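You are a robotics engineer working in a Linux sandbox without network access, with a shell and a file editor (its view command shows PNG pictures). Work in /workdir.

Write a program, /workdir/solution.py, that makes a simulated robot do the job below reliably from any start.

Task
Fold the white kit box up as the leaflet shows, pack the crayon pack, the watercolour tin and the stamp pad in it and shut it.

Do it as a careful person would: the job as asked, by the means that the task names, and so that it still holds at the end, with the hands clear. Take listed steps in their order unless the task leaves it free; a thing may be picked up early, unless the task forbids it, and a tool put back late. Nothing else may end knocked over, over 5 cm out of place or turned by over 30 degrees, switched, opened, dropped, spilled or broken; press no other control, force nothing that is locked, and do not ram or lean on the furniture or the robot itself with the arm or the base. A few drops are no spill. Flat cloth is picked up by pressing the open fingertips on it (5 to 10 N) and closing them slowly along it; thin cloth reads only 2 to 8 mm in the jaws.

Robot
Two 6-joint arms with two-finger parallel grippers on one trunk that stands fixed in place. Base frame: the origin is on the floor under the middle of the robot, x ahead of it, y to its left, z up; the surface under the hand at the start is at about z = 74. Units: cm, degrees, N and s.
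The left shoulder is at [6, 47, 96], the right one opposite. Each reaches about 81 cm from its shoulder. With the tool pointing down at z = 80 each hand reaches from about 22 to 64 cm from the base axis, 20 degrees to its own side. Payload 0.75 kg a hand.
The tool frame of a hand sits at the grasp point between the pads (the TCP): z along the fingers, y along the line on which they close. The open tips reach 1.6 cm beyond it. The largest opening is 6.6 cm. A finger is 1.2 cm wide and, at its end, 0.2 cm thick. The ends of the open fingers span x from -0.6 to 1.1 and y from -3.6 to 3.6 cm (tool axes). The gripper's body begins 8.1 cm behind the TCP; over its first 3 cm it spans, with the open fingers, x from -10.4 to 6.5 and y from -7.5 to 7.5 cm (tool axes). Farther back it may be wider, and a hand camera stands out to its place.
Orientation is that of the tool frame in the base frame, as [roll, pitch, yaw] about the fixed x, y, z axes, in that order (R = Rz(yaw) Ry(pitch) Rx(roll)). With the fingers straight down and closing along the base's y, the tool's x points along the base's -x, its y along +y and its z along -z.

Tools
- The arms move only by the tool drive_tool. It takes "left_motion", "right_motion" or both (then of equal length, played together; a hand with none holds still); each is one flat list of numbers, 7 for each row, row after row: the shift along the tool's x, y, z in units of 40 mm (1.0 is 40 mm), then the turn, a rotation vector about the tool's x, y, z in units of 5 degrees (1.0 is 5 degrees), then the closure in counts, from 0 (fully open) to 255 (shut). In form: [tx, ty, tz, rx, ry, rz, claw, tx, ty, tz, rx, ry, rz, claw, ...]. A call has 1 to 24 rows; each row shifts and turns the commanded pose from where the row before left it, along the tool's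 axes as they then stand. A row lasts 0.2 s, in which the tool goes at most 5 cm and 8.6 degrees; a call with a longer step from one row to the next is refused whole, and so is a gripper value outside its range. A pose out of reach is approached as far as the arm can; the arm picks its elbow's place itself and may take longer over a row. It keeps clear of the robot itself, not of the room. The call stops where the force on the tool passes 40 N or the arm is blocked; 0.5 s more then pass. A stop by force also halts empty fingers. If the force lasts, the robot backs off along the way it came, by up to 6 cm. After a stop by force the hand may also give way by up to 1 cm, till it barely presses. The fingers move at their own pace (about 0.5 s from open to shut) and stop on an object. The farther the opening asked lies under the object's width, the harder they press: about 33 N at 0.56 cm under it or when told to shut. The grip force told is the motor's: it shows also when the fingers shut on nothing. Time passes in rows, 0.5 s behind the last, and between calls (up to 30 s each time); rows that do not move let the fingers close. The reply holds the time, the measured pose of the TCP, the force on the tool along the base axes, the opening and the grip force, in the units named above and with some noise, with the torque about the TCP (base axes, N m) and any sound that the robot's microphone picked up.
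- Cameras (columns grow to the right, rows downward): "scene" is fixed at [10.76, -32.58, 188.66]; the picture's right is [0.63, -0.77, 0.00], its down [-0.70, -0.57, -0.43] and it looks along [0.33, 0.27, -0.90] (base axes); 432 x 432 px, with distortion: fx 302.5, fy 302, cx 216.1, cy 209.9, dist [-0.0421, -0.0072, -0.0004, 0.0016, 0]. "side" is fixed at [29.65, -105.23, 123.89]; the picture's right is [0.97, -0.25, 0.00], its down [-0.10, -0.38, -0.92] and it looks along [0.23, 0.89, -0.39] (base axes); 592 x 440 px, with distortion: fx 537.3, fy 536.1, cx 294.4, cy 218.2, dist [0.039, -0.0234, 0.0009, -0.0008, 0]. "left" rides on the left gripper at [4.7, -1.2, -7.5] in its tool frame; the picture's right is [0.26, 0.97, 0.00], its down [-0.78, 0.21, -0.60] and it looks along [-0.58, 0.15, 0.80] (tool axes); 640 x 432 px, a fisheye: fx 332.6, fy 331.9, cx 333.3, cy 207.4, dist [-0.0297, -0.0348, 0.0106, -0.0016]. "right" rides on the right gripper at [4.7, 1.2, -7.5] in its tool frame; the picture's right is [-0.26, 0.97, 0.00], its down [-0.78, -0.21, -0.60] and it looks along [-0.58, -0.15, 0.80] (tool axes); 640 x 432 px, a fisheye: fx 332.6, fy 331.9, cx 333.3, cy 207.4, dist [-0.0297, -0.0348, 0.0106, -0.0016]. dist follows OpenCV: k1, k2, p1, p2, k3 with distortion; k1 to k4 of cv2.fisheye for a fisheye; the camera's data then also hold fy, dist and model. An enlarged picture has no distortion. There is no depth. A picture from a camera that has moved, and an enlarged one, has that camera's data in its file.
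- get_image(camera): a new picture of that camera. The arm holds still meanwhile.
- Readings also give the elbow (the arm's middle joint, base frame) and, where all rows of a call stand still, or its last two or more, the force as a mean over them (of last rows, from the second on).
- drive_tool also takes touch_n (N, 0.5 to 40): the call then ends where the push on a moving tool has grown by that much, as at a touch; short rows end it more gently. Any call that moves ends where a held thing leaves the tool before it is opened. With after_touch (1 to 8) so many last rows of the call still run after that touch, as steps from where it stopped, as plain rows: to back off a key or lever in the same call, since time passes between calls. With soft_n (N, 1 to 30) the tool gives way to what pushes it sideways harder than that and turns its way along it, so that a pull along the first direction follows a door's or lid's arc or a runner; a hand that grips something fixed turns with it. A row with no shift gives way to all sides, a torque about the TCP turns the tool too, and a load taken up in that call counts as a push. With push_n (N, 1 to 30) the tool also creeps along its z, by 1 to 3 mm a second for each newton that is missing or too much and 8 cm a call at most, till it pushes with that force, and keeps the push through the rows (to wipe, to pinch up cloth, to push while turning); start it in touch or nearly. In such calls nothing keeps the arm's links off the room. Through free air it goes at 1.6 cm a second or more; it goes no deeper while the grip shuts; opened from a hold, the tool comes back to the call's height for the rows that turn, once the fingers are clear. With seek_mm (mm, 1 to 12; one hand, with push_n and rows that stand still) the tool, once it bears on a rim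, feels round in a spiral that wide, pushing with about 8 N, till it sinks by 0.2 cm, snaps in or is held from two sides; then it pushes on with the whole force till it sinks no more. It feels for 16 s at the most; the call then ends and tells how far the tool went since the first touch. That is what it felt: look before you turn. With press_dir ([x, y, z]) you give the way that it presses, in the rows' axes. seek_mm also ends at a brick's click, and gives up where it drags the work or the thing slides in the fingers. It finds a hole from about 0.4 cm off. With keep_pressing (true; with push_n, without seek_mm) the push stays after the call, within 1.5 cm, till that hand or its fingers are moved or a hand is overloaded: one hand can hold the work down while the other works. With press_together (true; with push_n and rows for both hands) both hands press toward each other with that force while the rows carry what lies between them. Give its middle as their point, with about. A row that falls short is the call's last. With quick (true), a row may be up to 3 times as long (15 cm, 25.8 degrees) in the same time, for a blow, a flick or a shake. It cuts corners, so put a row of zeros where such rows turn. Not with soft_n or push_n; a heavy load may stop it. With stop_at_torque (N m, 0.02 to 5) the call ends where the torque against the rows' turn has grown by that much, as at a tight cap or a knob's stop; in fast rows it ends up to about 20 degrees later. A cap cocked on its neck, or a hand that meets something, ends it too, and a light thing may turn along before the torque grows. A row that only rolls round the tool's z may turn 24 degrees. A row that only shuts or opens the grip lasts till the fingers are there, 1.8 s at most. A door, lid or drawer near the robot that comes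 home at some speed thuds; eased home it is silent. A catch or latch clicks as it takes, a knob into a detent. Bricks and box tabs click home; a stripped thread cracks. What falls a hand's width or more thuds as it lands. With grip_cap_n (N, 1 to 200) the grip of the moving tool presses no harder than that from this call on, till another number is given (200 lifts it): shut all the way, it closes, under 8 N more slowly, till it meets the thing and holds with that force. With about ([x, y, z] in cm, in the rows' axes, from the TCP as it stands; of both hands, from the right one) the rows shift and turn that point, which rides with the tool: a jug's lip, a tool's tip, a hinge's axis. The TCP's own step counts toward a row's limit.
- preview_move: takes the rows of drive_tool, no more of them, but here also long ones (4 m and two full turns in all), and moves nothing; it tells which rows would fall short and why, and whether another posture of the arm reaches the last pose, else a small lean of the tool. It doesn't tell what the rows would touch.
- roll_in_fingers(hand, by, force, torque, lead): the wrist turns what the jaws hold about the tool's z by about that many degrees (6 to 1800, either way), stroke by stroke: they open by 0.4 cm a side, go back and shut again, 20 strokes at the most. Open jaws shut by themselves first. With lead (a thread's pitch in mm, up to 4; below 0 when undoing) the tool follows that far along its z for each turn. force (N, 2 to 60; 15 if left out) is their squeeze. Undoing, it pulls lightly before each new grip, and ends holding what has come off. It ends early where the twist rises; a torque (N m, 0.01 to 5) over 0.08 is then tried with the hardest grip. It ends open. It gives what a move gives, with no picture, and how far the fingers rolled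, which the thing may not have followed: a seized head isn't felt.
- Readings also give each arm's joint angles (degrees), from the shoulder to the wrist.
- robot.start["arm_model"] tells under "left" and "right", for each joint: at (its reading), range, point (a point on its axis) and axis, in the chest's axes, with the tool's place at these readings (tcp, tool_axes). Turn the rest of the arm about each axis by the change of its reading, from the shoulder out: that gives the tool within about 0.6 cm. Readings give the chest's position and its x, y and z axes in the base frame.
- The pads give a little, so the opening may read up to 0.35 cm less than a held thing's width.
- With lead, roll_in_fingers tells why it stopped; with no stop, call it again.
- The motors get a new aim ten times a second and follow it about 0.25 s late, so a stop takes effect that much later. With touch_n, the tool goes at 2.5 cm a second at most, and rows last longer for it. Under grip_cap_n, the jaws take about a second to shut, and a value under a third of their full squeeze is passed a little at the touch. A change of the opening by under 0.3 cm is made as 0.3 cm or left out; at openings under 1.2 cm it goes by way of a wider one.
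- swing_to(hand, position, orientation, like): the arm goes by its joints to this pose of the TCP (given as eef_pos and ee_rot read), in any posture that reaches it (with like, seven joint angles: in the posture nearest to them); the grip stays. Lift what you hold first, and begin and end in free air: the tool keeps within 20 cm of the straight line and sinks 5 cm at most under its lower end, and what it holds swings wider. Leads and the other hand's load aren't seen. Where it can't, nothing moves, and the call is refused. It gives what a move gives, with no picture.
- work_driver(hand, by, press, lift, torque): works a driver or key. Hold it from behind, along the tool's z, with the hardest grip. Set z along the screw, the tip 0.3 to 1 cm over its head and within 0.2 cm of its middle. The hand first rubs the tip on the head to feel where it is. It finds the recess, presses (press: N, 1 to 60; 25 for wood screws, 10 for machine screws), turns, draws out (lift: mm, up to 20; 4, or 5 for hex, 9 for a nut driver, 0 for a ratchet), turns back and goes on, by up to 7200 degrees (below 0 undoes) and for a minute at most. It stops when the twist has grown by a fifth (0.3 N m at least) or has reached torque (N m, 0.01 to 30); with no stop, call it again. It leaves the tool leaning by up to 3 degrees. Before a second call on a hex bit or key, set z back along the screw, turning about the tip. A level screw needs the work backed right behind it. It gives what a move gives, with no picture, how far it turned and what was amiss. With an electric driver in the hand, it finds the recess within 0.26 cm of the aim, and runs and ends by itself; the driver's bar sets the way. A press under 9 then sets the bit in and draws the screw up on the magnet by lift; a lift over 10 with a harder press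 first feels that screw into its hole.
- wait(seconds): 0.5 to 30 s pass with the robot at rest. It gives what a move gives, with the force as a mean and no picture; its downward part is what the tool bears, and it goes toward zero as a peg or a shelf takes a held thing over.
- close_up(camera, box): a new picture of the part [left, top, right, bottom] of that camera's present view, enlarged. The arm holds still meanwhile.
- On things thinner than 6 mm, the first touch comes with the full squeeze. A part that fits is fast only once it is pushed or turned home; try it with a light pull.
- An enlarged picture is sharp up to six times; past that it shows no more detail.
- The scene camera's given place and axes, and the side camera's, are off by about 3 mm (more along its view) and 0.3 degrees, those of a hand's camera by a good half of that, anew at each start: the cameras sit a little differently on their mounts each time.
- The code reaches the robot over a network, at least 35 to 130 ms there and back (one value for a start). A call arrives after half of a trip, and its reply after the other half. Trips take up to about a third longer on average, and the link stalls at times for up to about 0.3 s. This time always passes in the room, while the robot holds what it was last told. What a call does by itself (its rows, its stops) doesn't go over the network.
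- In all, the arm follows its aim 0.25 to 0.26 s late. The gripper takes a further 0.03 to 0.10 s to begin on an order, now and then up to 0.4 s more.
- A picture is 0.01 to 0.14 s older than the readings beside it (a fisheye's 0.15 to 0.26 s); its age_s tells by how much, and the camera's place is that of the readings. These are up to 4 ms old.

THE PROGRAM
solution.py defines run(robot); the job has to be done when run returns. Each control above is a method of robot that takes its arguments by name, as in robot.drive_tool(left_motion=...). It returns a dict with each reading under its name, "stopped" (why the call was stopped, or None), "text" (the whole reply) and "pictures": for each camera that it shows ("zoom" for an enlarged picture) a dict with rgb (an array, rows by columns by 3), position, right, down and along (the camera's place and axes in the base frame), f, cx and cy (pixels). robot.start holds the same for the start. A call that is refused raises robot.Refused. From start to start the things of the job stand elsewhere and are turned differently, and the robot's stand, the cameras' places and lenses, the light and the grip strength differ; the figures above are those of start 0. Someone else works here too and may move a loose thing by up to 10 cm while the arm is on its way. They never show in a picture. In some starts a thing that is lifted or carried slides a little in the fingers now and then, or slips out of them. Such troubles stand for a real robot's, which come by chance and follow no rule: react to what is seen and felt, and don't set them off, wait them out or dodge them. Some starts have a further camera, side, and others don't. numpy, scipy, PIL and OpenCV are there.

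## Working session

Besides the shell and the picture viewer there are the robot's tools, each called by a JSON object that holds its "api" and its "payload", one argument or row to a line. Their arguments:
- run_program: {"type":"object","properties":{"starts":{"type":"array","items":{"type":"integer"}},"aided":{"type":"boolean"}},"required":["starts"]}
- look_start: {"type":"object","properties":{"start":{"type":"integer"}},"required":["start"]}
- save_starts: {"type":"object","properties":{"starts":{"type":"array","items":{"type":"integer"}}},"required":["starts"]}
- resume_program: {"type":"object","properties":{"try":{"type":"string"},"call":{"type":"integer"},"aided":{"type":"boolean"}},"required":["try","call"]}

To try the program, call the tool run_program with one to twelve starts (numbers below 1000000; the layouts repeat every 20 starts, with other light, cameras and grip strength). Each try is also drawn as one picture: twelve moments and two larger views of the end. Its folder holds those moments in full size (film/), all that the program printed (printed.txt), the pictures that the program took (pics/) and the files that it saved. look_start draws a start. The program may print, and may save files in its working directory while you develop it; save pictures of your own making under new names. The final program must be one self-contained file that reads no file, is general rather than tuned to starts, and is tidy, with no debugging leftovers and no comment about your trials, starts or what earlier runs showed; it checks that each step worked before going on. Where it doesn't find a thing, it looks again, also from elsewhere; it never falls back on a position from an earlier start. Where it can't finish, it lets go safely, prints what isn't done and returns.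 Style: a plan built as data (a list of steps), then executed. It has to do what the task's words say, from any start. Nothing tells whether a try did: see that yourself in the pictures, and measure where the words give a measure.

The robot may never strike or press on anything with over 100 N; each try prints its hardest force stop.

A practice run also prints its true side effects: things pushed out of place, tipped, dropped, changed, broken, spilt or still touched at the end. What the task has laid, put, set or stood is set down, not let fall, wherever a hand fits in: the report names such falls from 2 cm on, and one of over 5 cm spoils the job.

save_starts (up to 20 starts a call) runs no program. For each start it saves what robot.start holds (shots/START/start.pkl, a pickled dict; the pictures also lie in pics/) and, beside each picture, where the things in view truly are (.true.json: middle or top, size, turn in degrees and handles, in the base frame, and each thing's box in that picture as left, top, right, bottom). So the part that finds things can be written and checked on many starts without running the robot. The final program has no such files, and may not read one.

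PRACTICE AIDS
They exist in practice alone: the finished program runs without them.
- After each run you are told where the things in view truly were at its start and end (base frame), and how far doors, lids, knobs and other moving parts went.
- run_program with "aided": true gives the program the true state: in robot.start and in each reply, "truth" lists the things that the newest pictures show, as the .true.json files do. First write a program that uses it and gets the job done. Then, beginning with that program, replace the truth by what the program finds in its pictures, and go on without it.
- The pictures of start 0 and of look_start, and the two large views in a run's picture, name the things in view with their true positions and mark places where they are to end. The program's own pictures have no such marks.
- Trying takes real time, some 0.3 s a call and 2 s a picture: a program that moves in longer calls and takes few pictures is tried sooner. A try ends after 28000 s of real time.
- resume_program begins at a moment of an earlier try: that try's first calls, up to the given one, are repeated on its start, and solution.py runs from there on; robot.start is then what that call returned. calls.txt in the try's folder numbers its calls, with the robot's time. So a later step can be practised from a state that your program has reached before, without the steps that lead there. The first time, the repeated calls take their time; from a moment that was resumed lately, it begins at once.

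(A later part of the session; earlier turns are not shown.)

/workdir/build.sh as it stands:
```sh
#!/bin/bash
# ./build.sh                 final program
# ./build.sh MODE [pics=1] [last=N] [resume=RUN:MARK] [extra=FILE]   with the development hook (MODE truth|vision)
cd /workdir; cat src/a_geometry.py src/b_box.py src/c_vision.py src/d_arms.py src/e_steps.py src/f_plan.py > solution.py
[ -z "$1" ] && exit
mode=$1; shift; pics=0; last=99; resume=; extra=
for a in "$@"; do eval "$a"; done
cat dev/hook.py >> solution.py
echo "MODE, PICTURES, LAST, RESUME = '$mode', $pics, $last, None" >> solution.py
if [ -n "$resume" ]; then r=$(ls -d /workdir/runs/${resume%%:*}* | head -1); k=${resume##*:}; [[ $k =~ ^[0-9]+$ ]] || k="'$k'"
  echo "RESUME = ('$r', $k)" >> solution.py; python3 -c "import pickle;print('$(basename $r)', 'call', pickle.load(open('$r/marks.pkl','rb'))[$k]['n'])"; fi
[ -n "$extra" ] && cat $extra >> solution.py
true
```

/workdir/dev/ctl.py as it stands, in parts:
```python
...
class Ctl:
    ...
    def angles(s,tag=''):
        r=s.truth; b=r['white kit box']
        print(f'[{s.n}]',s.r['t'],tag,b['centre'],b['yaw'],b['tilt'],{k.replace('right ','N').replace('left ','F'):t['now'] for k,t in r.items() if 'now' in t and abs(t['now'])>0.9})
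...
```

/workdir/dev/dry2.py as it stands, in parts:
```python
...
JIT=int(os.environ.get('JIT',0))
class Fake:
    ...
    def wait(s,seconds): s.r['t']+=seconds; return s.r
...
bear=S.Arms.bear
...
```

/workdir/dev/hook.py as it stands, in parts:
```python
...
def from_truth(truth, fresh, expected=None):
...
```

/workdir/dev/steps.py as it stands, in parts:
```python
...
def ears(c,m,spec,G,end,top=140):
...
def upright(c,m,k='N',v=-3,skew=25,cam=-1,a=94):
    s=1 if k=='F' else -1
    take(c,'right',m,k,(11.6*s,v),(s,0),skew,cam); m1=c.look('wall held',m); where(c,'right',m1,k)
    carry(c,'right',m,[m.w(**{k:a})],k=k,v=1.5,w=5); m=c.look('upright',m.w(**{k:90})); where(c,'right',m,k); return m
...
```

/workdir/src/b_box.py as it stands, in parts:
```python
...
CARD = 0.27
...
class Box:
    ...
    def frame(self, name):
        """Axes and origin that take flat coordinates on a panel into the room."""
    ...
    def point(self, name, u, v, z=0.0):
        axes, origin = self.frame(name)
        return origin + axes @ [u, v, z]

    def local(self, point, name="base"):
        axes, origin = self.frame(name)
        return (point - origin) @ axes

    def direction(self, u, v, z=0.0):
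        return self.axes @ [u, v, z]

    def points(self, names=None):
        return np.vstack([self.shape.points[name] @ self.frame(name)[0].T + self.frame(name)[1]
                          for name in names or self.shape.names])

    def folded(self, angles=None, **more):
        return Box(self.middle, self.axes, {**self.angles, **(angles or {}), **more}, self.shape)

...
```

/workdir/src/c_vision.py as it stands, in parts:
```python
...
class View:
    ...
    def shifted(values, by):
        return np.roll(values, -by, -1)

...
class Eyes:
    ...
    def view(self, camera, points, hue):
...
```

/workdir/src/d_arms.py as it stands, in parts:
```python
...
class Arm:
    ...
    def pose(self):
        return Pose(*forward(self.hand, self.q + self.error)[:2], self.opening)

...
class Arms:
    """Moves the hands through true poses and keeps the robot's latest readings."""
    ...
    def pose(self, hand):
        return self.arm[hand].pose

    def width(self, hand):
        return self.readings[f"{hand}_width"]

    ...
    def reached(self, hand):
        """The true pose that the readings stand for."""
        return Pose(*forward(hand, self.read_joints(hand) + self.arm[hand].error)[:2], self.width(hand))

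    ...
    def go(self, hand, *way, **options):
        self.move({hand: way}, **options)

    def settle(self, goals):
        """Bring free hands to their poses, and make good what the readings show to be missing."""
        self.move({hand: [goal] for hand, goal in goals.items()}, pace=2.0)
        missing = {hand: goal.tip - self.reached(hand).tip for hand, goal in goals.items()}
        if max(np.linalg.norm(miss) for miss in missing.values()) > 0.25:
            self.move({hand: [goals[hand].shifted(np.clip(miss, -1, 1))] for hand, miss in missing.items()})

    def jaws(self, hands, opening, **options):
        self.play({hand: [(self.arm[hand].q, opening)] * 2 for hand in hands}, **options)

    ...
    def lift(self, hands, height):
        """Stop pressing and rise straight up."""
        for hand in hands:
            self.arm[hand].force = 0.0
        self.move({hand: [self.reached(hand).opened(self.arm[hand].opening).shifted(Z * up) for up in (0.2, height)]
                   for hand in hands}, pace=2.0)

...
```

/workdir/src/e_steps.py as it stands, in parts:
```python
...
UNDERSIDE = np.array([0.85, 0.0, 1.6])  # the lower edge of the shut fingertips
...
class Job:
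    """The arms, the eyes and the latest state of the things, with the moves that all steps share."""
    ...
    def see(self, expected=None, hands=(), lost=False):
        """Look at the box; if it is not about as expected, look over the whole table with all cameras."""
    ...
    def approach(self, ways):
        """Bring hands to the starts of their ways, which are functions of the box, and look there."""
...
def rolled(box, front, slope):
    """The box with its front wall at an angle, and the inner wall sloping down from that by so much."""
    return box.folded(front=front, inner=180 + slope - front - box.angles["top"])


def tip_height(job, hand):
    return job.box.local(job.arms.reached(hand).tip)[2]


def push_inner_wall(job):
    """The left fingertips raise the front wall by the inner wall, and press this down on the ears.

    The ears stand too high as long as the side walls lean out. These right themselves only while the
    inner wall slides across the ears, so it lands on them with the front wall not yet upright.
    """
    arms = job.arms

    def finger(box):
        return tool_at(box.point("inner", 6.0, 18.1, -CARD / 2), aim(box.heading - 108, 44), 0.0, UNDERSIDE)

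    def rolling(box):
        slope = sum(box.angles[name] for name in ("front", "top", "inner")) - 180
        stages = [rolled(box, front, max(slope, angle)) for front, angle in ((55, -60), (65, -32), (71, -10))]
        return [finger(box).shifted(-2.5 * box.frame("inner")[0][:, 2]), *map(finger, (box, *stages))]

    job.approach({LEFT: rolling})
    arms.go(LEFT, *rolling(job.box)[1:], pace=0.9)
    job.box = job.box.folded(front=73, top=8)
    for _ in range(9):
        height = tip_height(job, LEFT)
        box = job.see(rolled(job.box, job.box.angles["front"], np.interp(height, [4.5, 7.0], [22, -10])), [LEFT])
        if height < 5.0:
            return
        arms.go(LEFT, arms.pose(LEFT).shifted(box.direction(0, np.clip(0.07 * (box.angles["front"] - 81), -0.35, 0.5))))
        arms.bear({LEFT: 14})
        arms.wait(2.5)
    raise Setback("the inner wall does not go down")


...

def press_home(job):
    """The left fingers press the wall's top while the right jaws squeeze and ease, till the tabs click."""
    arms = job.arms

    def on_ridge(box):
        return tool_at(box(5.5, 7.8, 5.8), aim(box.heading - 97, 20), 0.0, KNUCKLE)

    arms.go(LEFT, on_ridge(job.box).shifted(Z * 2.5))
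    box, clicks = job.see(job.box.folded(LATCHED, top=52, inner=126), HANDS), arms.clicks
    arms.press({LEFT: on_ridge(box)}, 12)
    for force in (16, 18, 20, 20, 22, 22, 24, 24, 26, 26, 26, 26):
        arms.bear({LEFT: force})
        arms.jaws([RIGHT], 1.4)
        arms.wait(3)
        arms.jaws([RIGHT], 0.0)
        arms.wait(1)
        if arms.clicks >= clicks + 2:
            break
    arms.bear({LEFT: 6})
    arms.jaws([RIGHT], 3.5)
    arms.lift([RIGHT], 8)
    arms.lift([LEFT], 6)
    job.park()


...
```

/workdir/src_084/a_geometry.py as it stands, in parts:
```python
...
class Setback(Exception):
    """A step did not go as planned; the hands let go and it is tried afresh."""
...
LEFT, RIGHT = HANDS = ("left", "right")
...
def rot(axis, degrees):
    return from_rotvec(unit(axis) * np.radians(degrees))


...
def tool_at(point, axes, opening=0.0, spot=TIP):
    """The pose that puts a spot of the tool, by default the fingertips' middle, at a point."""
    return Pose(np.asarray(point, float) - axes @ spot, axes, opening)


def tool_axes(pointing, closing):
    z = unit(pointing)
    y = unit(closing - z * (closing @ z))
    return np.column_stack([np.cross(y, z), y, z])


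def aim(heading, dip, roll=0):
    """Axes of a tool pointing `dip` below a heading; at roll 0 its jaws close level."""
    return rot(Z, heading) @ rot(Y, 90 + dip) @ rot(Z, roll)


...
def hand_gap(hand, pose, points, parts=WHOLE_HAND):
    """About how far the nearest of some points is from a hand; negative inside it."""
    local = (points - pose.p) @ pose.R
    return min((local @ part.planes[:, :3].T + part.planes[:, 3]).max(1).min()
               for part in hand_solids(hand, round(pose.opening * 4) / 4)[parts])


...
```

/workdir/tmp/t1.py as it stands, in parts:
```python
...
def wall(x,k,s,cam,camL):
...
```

```bash
cd /workdir; python3 - <<'E'
s=open('src/e_steps.py').read()
a=s.index('def push_inner_wall'); b=s.index('def press_home')
new='''def rock_inner_wall(job):
    """Press on the inner wall and rock it across the ears; tell whether the side walls have come upright."""
    arms = job.arms
    for _ in range(7):
        arms.bear({LEFT: 16})
        arms.wait(2.5)
        box = job.see(rolled(job.box, job.box.angles["front"], np.interp(tip_height(job, LEFT), [4.5, 7.0], [26, -10])), [LEFT])
        if max(box.angles["near"], box.angles["far"]) > 88 and tip_height(job, LEFT) < 5.7:
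            return True
        stroke = 0.4 if box.angles["front"] > 81 else -0.4
        if not 4.2 < box.local(arms.reached(LEFT).tip)[1] + stroke < 6.8:
            break
        arms.go(LEFT, arms.pose(LEFT).shifted(box.direction(0, stroke)))
    return False


def push_inner_wall(job):
    """The left fingertips raise the front wall by the inner wall, and press this down on the ears.

    The ears stand too high as long as the side walls lean out. These right themselves only while the
    inner wall slides across the ears, so it lands on them with the front wall not yet upright.
    """
    arms = job.arms

    def finger(box):
        return tool_at(box.point("inner", 6.0, 18.1, -CARD / 2), aim(box.heading - 108, 44), 0.0, UNDERSIDE)

    def rolling(box):
        slope = sum(box.angles[name] for name in ("front", "top", "inner")) - 180
        stages = [rolled(box, front, max(slope, angle)) for front, angle in ((59, -58), (68, -32), (71, -10))]
        return [finger(box).shifted(-2.5 * box.frame("inner")[0][:, 2]), *map(finger, (box, *stages))]

    for _ in range(4):
        job.approach({LEFT: rolling})
        arms.go(LEFT, *rolling(job.box)[1:], pace=0.9)
        job.box = job.box.folded(front=75, top=8)
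        if rock_inner_wall(job):
            return
        arms.lift([LEFT], 1.5)
        sprung = job.box.folded(front=50, top=5, inner=68, near=80, far=80)
        arms.go(LEFT, *rolling(sprung)[-2::-1], pace=1.5)
        job.see(sprung, [LEFT])
    raise Setback("the inner wall does not go down")


def straddle_wall(job):
    """The right jaws come down over the front wall and fold the inner wall against it.

    They close before they press, or the inner fingertip would slide off the sloping wall.
    """
    arms = job.arms

    def straddle(box, inside, outside, height):
        axes = rot(box.direction(0, 1), -9) @ tool_axes(-Z, box.direction(0, -1))
        return tool_at(box(-5.4, (inside + outside) / 2, height), axes, outside - inside)

    job.approach({RIGHT: lambda box: [straddle(box, 5.5, 10.8, height) for height in (9, 4, 2)]})
    box = job.box
    arms.settle({RIGHT: straddle(box, 5.5, 10.8, 5.6)})
    arms.go(RIGHT, straddle(box, 5.5, 10.8, np.interp(box.angles["front"], [75, 84], [4.9, 4.2])), pace=0.5)
    for inside, outside, force, left_force in ((5.5, 9.3, 4, 14), (5.4, 8.8, 8, 9), (5.4, 8.5, 11, 6), (5.6, 8.4, 12, 0),
                                               (6.0, 8.35, 12, 0), (6.4, 8.3, 12, 0), (6.8, 8.3, 12, 0)):
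        arms.go(RIGHT, straddle(box, inside, outside, tip_height(job, RIGHT)), pace=0.5)
        if left_force:
            arms.bear({LEFT: left_force})
        elif arms.arm[LEFT].force:
            arms.lift([LEFT], 2.5)
        arms.bear({RIGHT: force if tip_height(job, RIGHT) > 2.4 else 0})
        arms.wait(1)
    arms.jaws([RIGHT], 0.0)
    arms.bear({RIGHT: 0})
    if not (0.5 < arms.width(RIGHT) < 1.5 and tip_height(job, RIGHT) < 3.4):
        raise Setback("the jaws do not get down over the inner wall")


'''
open('src/e_steps.py','w').write(s[:a]+new+s[b:])
E
cat > dev/peek.py <<'E'

# ---- truth after every wait (and jaws) in chosen functions
PEEK_IN = ('straddle_wall', 'press_home', 'rock_inner_wall')
PEEK_NAMES = ('front', 'top', 'inner', 'near', 'far', 'near front ear', 'far front ear')
def peek(arms, tag):
    spy = arms.robot; job = JOB[0]
    if type(spy.robot).__name__ == 'Fake': return
    keep = arms.readings; spy.fresh = []
    job.eyes.view('scene', job.box.points(), None); job.eyes.view('side', job.box.points(), None)
    t = from_truth(spy.truth, spy.fresh, job.box) or job.box; spy.shots = []
    tilt = np.degrees(np.arcsin(t.axes[2, :2]))
    print(f'  ~{spy.n} {tag}', ' '.join(f'{t.angles[k]:.0f}' for k in PEEK_NAMES), f'd{np.round(t.axes.T @ (t.middle - job.box.middle), 1)[:2]}', f'up{np.round(tilt)}' if abs(tilt).max() > 2 else '',
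          *(f"{h[0].upper()} {' '.join(f'{x:.1f}' for x in t.local(arms.reached(h).tip))} w{arms.width(h):.1f} F{arms.readings[h + '_force'][2]:.0f}" for h in HANDS if hand_gap(h, arms.reached(h), t.points()) < 1.5), flush=True)
JOB = [None]
_init = Job.__init__
def init(job, robot): _init(job, robot); JOB[0] = job
Job.__init__ = init
def peeking(name):
    old = getattr(Arms, name)
    def new(arms, *a, **k):
        old(arms, *a, **k); caller = sys._getframe(1).f_code.co_name
        if (caller, name) in PEEKS: peek(arms, name)
    setattr(Arms, name, new)
PEEKS = {('straddle_wall', 'go'), ('straddle_wall', 'wait'), ('straddle_wall', 'jaws'), ('press_home', 'wait'), ('rock_inner_wall', 'wait')}
for name in ('go', 'wait', 'jaws'): peeking(name)
E
cat > dev/P.sh <<'E'
#!/bin/bash
# peek lines + messages of runs
for d in "$@"; do echo "## $d"; grep -v -e '^\[' -e '^== mark' $d/out.txt | awk '/^==/{h=$0;next}{if(h){print h;h=""};print}' | cut -c1-150; done
E
chmod +x dev/P.sh; ./build.sh vision && python3 dev/dry2.py 8 | tail -3; ./build.sh vision last=8 resume=087_start8:7 extra=dev/peek.py
```

```text
sol.Setback: the inner wall does not go down
    {} 

087_start8 call 282
```

{"api": "resume_program", "payload": {
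  "try": "087_start8",
  "call": 282,
  "aided": true
}}

```text
start 8: the program ran to its end; ended at 631 s after 219 calls; force stops 0; side effects: none; picture: runs/088_start8/film.png
truly, at the start (base frame, cm): white kit box middle [39.3, -1.2, 74.1], turned -168.0 degrees; crayon pack middle [38.9, 32.7, 75.4], turned -89.0 degrees; white kit box inside top [39.3, -1.4, 74.3], turned -168.0 degrees; watercolour tin middle [48.1, 32.4, 75.4], turned -94.0 degrees; stamp pad middle [57.3, 32.1, 75.5], turned -88.0 degrees; white kit box right side middle [27.5, -3.7, 74.1], turned to 0.0 degrees (shut 90.0, open 0.0); white kit box right front ear middle [25.3, 6.9, 74.1], turned to -0.0 degrees (shut 90.0, open 0.0); white kit box front wall middle [37.1, 9.4, 74.1], turned to -0.0 degrees (shut 90.0, open 0.0); white kit box wall top middle [36.5, 12.3, 74.1], turned to -0.0 degrees (shut 90.0, open 0.0); white kit box right back ear middle [29.7, -14.2, 74.1], turned to 0.0 degrees (shut 90.0, open 0.0); white kit box inner wall middle [35.8, 15.2, 74.1], turned to -0.0 degrees (shut 90.0, open 0.0); white kit box back wall middle [41.5, -11.8, 74.1], turned to -0.0 degrees (shut 90.0, open 0.0); white kit box left side middle [51.1, 1.3, 74.1], turned to 0.0 degrees (shut 90.0, open 0.0); white kit box left front ear middle [48.9, 11.8, 74.1], turned to -0.0 degrees (shut 90.0, open 0.0); white kit box right lid wing middle [32.9, -24.5, 74.1], turned to 0.0 degrees (shut 90.0, open 0.0); white kit box left back ear middle [53.3, -9.3, 74.1], turned to 0.0 degrees (shut 90.0, open 0.0)
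truly, at the end (base frame, cm): white kit box middle [37.5, 1.5, 74.1], turned -165.0 degrees; crayon pack middle [38.9, 32.7, 75.4], turned -89.0 degrees; white kit box inside top [37.6, 1.3, 74.3], turned -165.0 degrees; watercolour tin middle [48.1, 32.4, 75.4], turned -94.0 degrees; stamp pad middle [57.3, 32.1, 75.5], turned -88.0 degrees; white kit box wall top middle [35.5, 9.1, 79.5], turned to 80.0 degrees (shut 90.0, open 0.0); white kit box right lid wing middle [32.2, -21.5, 78.0], turned to 0.8 degrees (shut 90.0, open 0.0); white kit box lid flap middle [45.1, -27.6, 80.7], turned to 0.4 degrees (shut 90.0, open 0.0); white kit box front wall middle [35.4, 9.4, 76.8], turned to 89.5 degrees (shut 90.0, open 0.0); white kit box inner wall middle [35.6, 8.7, 77.0], turned to 99.1 degrees (shut 90.0, open 0.0); goods board middle [48.1, 32.4, 74.3], turned -92.0 degrees; white kit box left front ear middle [41.8, 10.7, 76.9], turned to 89.6 degrees (shut 90.0, open 0.0); white kit box right front ear middle [29.2, 7.4, 76.9], turned to 89.6 degrees (shut 90.0, open 0.0); white kit box lid middle [42.7, -18.4, 77.9], turned to -2.1 degrees (shut 90.0, open 0.0); white kit box left side middle [46.7, 3.9, 76.8], turned to 88.8 degrees (shut 90.0, open 0.0); white kit box right side middle [28.4, -0.9, 76.8], turned to 88.8 degrees (shut 90.0, open 0.0)
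truly, parts that move: white kit box right side turns from 90 (shut) to 0 (open) degrees: 0 at the start, 0 to 134.8 on the way, 88.8 at the end; white kit box right front ear turns from 90 (shut) to 0 (open) degrees: -0 at the start, -0.7 to 146.8 on the way, 89.6 at the end; white kit box front wall turns from 90 (shut) to 0 (open) degrees: -0 at the start, -1.6 to 90.6 on the way, 89.5 at the end; white kit box wall top turns from 90 (shut) to 0 (open) degrees: -0 at the start, -1.5 to 80.4 on the way, 80 at the end; white kit box right back ear turns from 90 (shut) to 0 (open) degrees: 0 at the start, -0.8 to 157.2 on the way, 91.4 at the end; white kit box inner wall turns from 90 (shut) to 0 (open) degrees: -0 at the start, -0 to 127.9 on the way, 99.1 at the end; white kit box back wall turns from 90 (shut) to 0 (open) degrees: -0 at the start, -1.4 to 83.4 on the way, 18.1 at the end; white kit box left side turns from 90 (shut) to 0 (open) degrees: 0 at the start, 0 to 135.9 on the way, 88.8 at the end
```

```bash
cd /workdir; dev/P.sh runs/088_start8; grep -e rock_ runs/088_start8/out.txt | cut -c1-200 | tail -5
```

```text
## runs/088_start8
== roll the inner wall over
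  ~293 wait 76 9 87 76 80 89 87 d[ 0.4 -0.2]  L 5.5 6.0 6.8 w0.0 F18 R -0.5 -0.5 0.0 w0.0 F21
  ~301 wait 88 10 91 83 80 108 89 d[ 0.4 -0.2]  L 5.3 5.3 6.2 w0.0 F17 R -0.5 -0.5 0.0 w0.0 F21
  ~309 wait 88 11 95 85 80 107 89 d[ 0.4 -0.1]  L 5.1 6.1 6.3 w0.0 F20 R -0.5 -0.5 0.0 w0.0 F19
  ~317 wait 87 11 97 86 81 105 89 d[ 0.4 -0. ]  L 5.2 6.2 6.2 w0.0 F11 R -0.5 -0.5 0.0 w0.0 F21
  ~325 wait 86 11 98 86 82 103 89 d[ 0.4 -0.1]  L 5.3 6.6 6.2 w0.0 F9 R -0.5 -0.5 0.0 w0.0 F21
  ~343 wait 73 9 97 82 82 86 86 d[ 0.5 -0.1]  L 5.5 6.0 6.4 w0.0 F17 R -0.5 -0.5 0.0 w0.0 F21
  ~351 wait 78 12 112 90 90 89 89 d[ 0.4 -0.1]  L 4.9 5.3 5.2 w0.0 F14 R -0.5 -0.5 0.0 w0.0 F20
  ~367 go 81 10 116 90 90 89 89 d[0.3 0. ]  L 5.1 3.1 3.6 w0.0 F4 R -5.7 8.1 4.1 w5.3 F2
  ~370 go 82 10 116 89 89 89 89 d[0.4 0.5]  L 5.0 2.7 3.4 w0.0 F4 R -5.8 7.1 3.9 w3.8 F-2
  ~375 wait 90 14 113 83 83 90 90 d[0.4 0.5]  L 5.1 1.8 3.4 w0.0 F21 R -5.6 6.6 3.4 w3.8 F6
  ~378 go 90 16 116 84 84 90 90 d[0.3 0.5]  L 5.1 1.8 3.4 w0.0 F21 R -5.6 6.5 3.0 w3.5 F6
  [379] TXT stopped in row 1 (right hand): the held thing left the tool; the commanded pose is now the measured one
  ~384 wait 90 15 120 85 85 90 90 d[0.3 0.3]  L 5.4 2.1 3.5 w0.0 F-4 R -5.7 6.5 2.8 w3.4 F6
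  ~387 go 90 16 123 85 85 90 90 d[0.3 0.1]  L 5.5 2.3 3.6 w0.0 F-4 R -5.7 6.7 2.8 w3.0 F2
  ~392 wait 90 14 127 86 86 90 90 d[0.3 0.1]  L 5.6 2.2 3.8 w0.0 F-5 R -5.7 6.7 2.5 w3.0 F9
  [393] TXT stopped in row 1 (right hand): the held thing left the tool; the commanded pose is now the measured one
  ~396 go 90 19 126 86 86 90 90 d[0.2 0.1]  L 5.7 2.3 3.9 w0.0 F-5 R -5.7 6.8 2.3 w2.8 F6
  ~401 wait 90 15 127 86 86 90 90 d[0.6 1. ] up[-0.  6.] L 5.5 1.9 6.4 w0.0 F-5 R -5.7 6.7 2.5 w2.8 F-3
  [402] TXT stopped in row 4 (right hand): the held thing left the tool; the commanded pose is now the measured one
  ~405 go 90 16 128 86 86 90 90 d[0.3 1.6] up[-0. 10.] L 5.6 2.0 5.6 w0.0 F-5 R -5.7 7.0 2.9 w2.3 F-3
  ~409 wait 90 16 128 86 86 90 90 d[-0.3  0.3] up[-0.  5.] L 6.3 2.5 6.5 w0.0 F-4 R -5.7 7.0 3.0 w2.3 F2
  ~412 go 90 22 128 87 87 90 90 d[-0.3  0.1]  R -5.7 7.1 2.9 w2.0 F2
  ~416 wait 90 27 126 87 87 90 90 d[-0.3 -0. ]  R -5.7 7.2 2.8 w1.9 F10
  ~419 go 90 34 126 87 87 90 90 d[-0.1  0.3]  R -5.6 7.3 2.7 w1.7 F8
  ~423 wait 90 36 125 87 87 90 90 d[-0.1  0.3]  R -5.6 7.3 2.7 w1.6 F8
  ~426 jaws 90 50 124 88 88 90 90 d[-0.1  0.2]  R -5.6 7.6 2.6 w1.0 F7
  ~443 wait 89 55 101 87 87 90 90 d[0.2 0.2]  L 5.1 5.6 5.5 w0.0 F14 R -5.5 7.6 3.6 w1.5 F-2
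  ~447 wait 90 56 121 88 88 90 90 d[0.2 0.3]  L 5.1 5.4 5.5 w0.0 F13 R -5.5 7.7 3.6 w0.8 F-0
  ~452 wait 90 58 102 88 88 90 90 d[0.2 0.3]  L 5.1 5.4 5.5 w0.0 F18 R -5.4 7.6 3.8 w1.5 F-3
  ~456 wait 90 60 120 88 88 90 90 d[0.3 0.2]  L 5.1 5.3 5.5 w0.0 F17 R -5.4 7.8 3.8 w0.8 F-2
  ~461 wait 90 63 95 88 88 90 90 d[0.2 0.3]  L 5.1 5.3 5.5 w0.0 F22 R -5.3 7.6 3.9 w1.4 F-2
  ~465 wait 90 71 109 88 88 90 90 d[0.3 0.3]  L 5.0 5.2 5.4 w0.0 F19 R -5.3 7.8 3.9 w0.8 F-1
  ~470 wait 90 75 104 89 89 90 90 d[0.3 0.3]  L 5.0 5.2 5.4 w0.0 F18 R -5.2 7.9 4.3 w1.4 F-3
  ~474 wait 90 75 105 89 89 90 90 d[0.2 0.4]  L 5.1 5.2 5.4 w0.0 F18 R -5.2 7.7 4.4 w0.8 F0
  [477] TXT heard: click, click
  ~479 wait 90 80 99 89 89 90 90 d[0.2 0.4]  L 5.1 5.2 5.3 w0.0 F22 R -5.2 7.8 4.3 w1.4 F-3
  ~483 wait 90 80 99 89 89 90 90 d[0.2 0.4]  L 5.1 5.2 5.3 w0.0 F21 R -5.2 7.8 4.3 w0.9 F-2
END [37.2  1.4 74.1] th 14 up [-0.  0.] front=90 top=80 inner=100 back=18 lid=-2 near=89 NFE=90 NBE=91 far=89 FFE=90 FBE=90 real 447
[312] 452s rock_inner_wall: [38.2 -1.9 74.1] th 11 up [0. 0.] inner=95 near=85 | L [5.5 5.9 6.2] e[-0.4  0.1 -0.1] F[-5  1 20] w0.0 | R [-0.2 -0.5  0. ] e[-0.2  0.1 -0. ] F[ 1  0 19] w0.0 ## off [-0.4
[320] 459s rock_inner_wall: [38.2 -1.9 74.1] th 11 up [-0.  0.] inner=97 | L [5.6 6.2 6.1] e[-0.4  0.  -0. ] F[ 3 -8 11] w0.0 | R [-0.2 -0.5  0. ] e[-0.2  0.1 -0. ] F[ 1  0 21] w0.0 ## off [-0.4 -0.  
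[328] 465s rock_inner_wall: [38.2 -1.9 74.1] th 11 up [-0.  0.] NFE=103 | L [5.6 6.6 6.2] e[-0.4  0.   0. ] F[ 4 -8  9] w0.0 | R [-0.2 -0.6  0. ] e[-0.2  0.1 -0. ] F[ 2  0 21] w0.0 ## off [-0.4  0.  -
[346] 482s rock_inner_wall: [38.2 -1.9 74.1] th 11 up [-0.  0.] front=72 top=9 inner=97 | L [5.9 5.8 6.5] e[ 0.1  0.2 -0.5] F[ 2 -2 17] w0.0 | R [-0.1 -0.6  0. ] e[-0.2  0.1 -0. ] F[ 1  0 21] w0.0
[354] 489s rock_inner_wall: [38.2 -1.9 74.1] th 11 up [-0. -0.] front=78 top=12 inner=112 near=90 NFE=89 far=90 FFE=89 | L [5.3 5.4 5.2] e[-0.6 -0.  -1. ] F[-2 -2 14] w0.0 | R [-0.2 -0.6  0. ] e[-0.2 
```

```bash
cd /workdir; python3 - <<'E'
s=open('src/e_steps.py').read()
a=s.index('    box = job.box\n    arms.settle({RIGHT: straddle(box, 5.5, 10.8, 5.6)})'); b=s.index('def press_home')
new='''    box, height = job.box, np.interp(job.box.angles["front"], [75, 84], [4.9, 4.2])
    arms.settle({RIGHT: straddle(box, 5.5, 10.8, 5.6)})
    arms.go(RIGHT, straddle(box, 5.5, 10.8, height), pace=0.5)
    for inside, outside, force in ((5.5, 9.4, 4), (5.4, 9.0, 8), (5.4, 8.7, 11), (5.4, 8.5, 12), (5.6, 8.4, 12),
                                   (6.0, 8.35, 12), (6.4, 8.3, 12), (6.8, 8.3, 12)):
        if force == 12 and arms.arm[LEFT].force:
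            arms.lift([LEFT], 2.5)
        arms.arm[RIGHT].force, height = force, np.clip(tip_height(job, RIGHT), 2.7, height)
        arms.go(RIGHT, straddle(box, inside, outside, height), pace=0.5)
        arms.wait(1)
    arms.jaws([RIGHT], 0.0)
    if not (0.5 < arms.width(RIGHT) < 1.5 and tip_height(job, RIGHT) < 3.6):
        raise Setback("the jaws do not get down over the inner wall")


'''
open('src/e_steps.py','w').write(s[:a]+new+s[b:])
s=open('dev/peek.py').read()
s=s.replace("{('straddle_wall', 'go'), ('straddle_wall', 'wait'), ('straddle_wall', 'jaws'), ('press_home', 'wait'), ('rock_inner_wall', 'wait')}","{('straddle_wall', 'wait'), ('straddle_wall', 'jaws'), ('press_home', 'wait')}")
s=s.replace("if (caller, name) in PEEKS: peek","if (caller, name) in PEEKS and a[:1] != (3,): peek")
open('dev/peek.py','w').write(s)
E
cat dev/dry2.py | head -70
```

```text
"""offline dry run of solution.py (truth build): python3 dev/dry2.py START ; V=1 prints all"""
import sys,os,pickle,json,re,time,importlib.util,numpy as np
from scipy.spatial.transform import Rotation as Rot
spec=importlib.util.spec_from_file_location('sol','/workdir/solution.py'); S=importlib.util.module_from_spec(spec); spec.loader.exec_module(S)
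JIT=int(os.environ.get('JIT',0))
class Fake:
    class Refused(Exception): pass
    def __init__(s,n):
        s.start=pickle.load(open(f'/workdir/shots/{n}/start.pkl','rb'))
        T={t['name'].replace('white kit box ',''):t for t in json.load(open(f'/workdir/shots/{n}/pics/000_scene.true.json'))['things']}
        s.box=S.from_truth(T,list(T)); s.truth=T
        s.r={k:v for k,v in s.start.items() if k!='pictures'}
        if S.RESUME: s.r=pickle.load(open(S.RESUME[0]+'/marks.pkl','rb'))[S.RESUME[1]]['readings']
        s.r['text']=''; s.r['stopped']=None; s.n=0; s.worst={}; s.cap=200
    def see(s,expected,lost,job):
        if lost: return s.box
        who=sys._getframe(2).f_code.co_name
        if who!='dry_step' or not JIT: return expected
        r=np.random.default_rng([JIT,s.n]); a=np.array(list(expected.angles.values()))
        return expected.changed(np.r_[r.normal(0,.8,2),0,0,0,r.normal(0,3),r.normal(0,4,14)*(a>6)*(np.arange(14)!=1)*(1 if a[0]<80 else np.isin(np.arange(14),[3,4,5,9,13]))])
    def put(s,h):
        a=s.job.arms.arm[h]; q=a.q; p,R=S.forward(h,q)[:2]; r=s.r=dict(s.r)
        r[h+'_eef_pos']=list(p); r[h+'_ee_rot']=list(Rot.from_matrix(R).as_euler('xyz',degrees=True)); r[h+'_joint angles']=list(np.insert(q,2,0)); r[h+'_width']=max(a.opening,5.1 if h=='left' and s.cap<100 else 0.3 if s.job.grips or h=='left' else 0.8)
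    def drive_tool(s,**k):
        s.cap=k.get('grip_cap_n',s.cap); s.n+=1; s.r['t']+=0.5+0.2*max(len(k.get(h+'_motion',[])) for h in S.HANDS)/7
        for h in S.HANDS:
            if h+'_motion' in k:
                for row in np.reshape(k[h+'_motion'],(-1,7)): assert np.linalg.norm(row[:3])<=1.25 and np.linalg.norm(row[3:6])<=1.72,row
                s.put(h)
        return s.r
    def swing_to(s,hand,like,**k): s.job.arms.arm[hand].q=np.delete(like,2); s.put(hand); return s.r
    def wait(s,seconds): s.r['t']+=seconds; return s.r
    def close_up(s,**k): return {'pictures':{'zoom':None}}
    def get_image(s,camera): return {'pictures':{camera:None}}
f=Fake(sys.argv[1]); init=S.Job.__init__
def grab(j,r): init(j,r); f.job=j
S.Job.__init__=grab; play=S.Arms.play
def check(a,tracks,**o):
    who=[x.function for x in __import__('inspect').stack()[1:5] if x.function not in('move','go')][:2]
    n=len(next(iter(tracks.values()))); w={}
    for i in range(n):
        P={h:S.Pose(*S.forward(h,tracks[h][i][0])[:2],tracks[h][i][1]) if h in tracks else a.pose(h) for h in S.HANDS}
        w['arms']=min(w.get('arms',9),S.arms_gap(P)-1.5)
        for h in tracks:
            w[h+' room']=min(w.get(h+' room',9),S.room_gap(S.hand_points(h,P[h]),S.KEEP_OUT[:3] if 'pack' in who else S.KEEP_OUT)-0.5); w[h+' ease']=min(w.get(h+' ease',9),S.track_ease(np.array([tracks[h][i][0]]))-0.5)
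            w[h+' table']=min(w.get(h+' table',9),S.hand_points(h,P[h],S.BODY_ONLY)[:,2].min()-74.7)
    bad={k:round(float(v),1) for k,v in w.items() if v<0}
    if bad: print('  CLOSE',who,bad)
    return play(a,tracks,**o)
S.Arms.play=check
bear=S.Arms.bear
def sinking(a,forces):
    bear(a,forces)
    if sys._getframe(1).f_code.co_name=='push_inner_wall': a.go(S.LEFT,a.pose(S.LEFT).shifted(-0.5*S.Z))
    if sys._getframe(1).f_code.co_name=='straddle_wall' and forces[S.RIGHT]: a.go(S.RIGHT,a.pose(S.RIGHT).shifted(-0.5*S.Z))
S.Arms.bear=sinking
def dry_step(job,step):
    if step.place: S.bring(job,step.place,4.5)
    step.action(job,**step.settings)
    if step.action is S.roll_over: job.box=job.box.folded(front=90,top=82,inner=97)
    job.see(); print('   ->',S.brief(job.box),round(f.r['t'])); return True
S.carry_out=dry_step
choose=S.first_easy
def told(options,ease,enough=0.6):
    options=list(options); o=choose(options,ease,enough); e=ease(o); i=[id(x) for x in options].index(id(o))
    if e<enough or (i and isinstance(o,S.Grip)): print('  CHOICE',sys._getframe(2).f_code.co_name,i,tuple(o) if isinstance(o,S.Grip) else '',round(float(e),2),'first',round(float(ease(options[0])),2))
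    return o
S.first_easy=told
os.chdir('/workdir/tmp'); S.run(f)
print('\n'.join(l[:200] for l in open('out.txt').read().split('\n') if os.environ.get('V') or not l.startswith('== mark')))
```

```bash
cd /workdir; python3 - <<'E'
s=open('dev/dry2.py').read()
s=s.replace("        if who!='dry_step' or not JIT","        if who=='rock_inner_wall': return expected.folded(near=90,far=90)\n        if who!='dry_step' or not JIT")
s=s.replace("""=='push_inner_wall': a.go(S.LEFT,a.pose(S.LEFT).shifted(-0.5*S.Z))
    if sys._getframe(1).f_code.co_name=='straddle_wall' and forces[S.RIGHT]: a.go(S.RIGHT,a.pose(S.RIGHT).shifted(-0.5*S.Z))
S.Arms.bear=sinking""","""=='rock_inner_wall': a.go(S.LEFT,a.pose(S.LEFT).shifted(-0.8*S.Z))
S.Arms.bear=sinking
wait=S.Arms.wait
def waiting(a,seconds):
    wait(a,seconds)
    if sys._getframe(1).f_code.co_name=='straddle_wall': a.go(S.RIGHT,a.pose(S.RIGHT).shifted(-0.4*S.Z))
S.Arms.wait=waiting""")
open('dev/dry2.py','w').write(s)
E
./build.sh vision && python3 dev/dry2.py 8 | tail -42 | cut -c1-130 | grep -v -e '->' ; ./build.sh vision pics=1 extra=dev/peek.py
```

```text
== fold in the first two ears
  CLOSE ['carry', 'fold_ears'] {'arms': -0.1}
  CLOSE ['carry', 'fold_ears'] {'arms': -0.1}
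== fold in the other two ears
== crease the back wall
== raise the front wall
  CLOSE ['carry', 'raise_front'] {'arms': -0.3}
  CLOSE ['carry', 'raise_front'] {'arms': -0.4}
== roll the inner wall over
== raise the lid
== fold the far wing
== fold the flap
== fold the near wing
== flatten the wings
  CHOICE flatten_wings 7  -0.09 first -1.7
== square the near back ear
  CLOSE ['carry', 'square_ear'] {'arms': -0.5}
  CLOSE ['carry', 'square_ear'] {'arms': -0.5}
== square the far back ear
== pack the watercolour tin
== pack the crayon pack
== pack the stamp pad
== shut the lid
END [38.5  2.  74.1] th 2 up [0. 0.] front=90 top=82 inner=97 back=88 lid=93 flap=87 near=89 NFE=90 NBE=92 NW=100 far=89 FFE=90 FB
```

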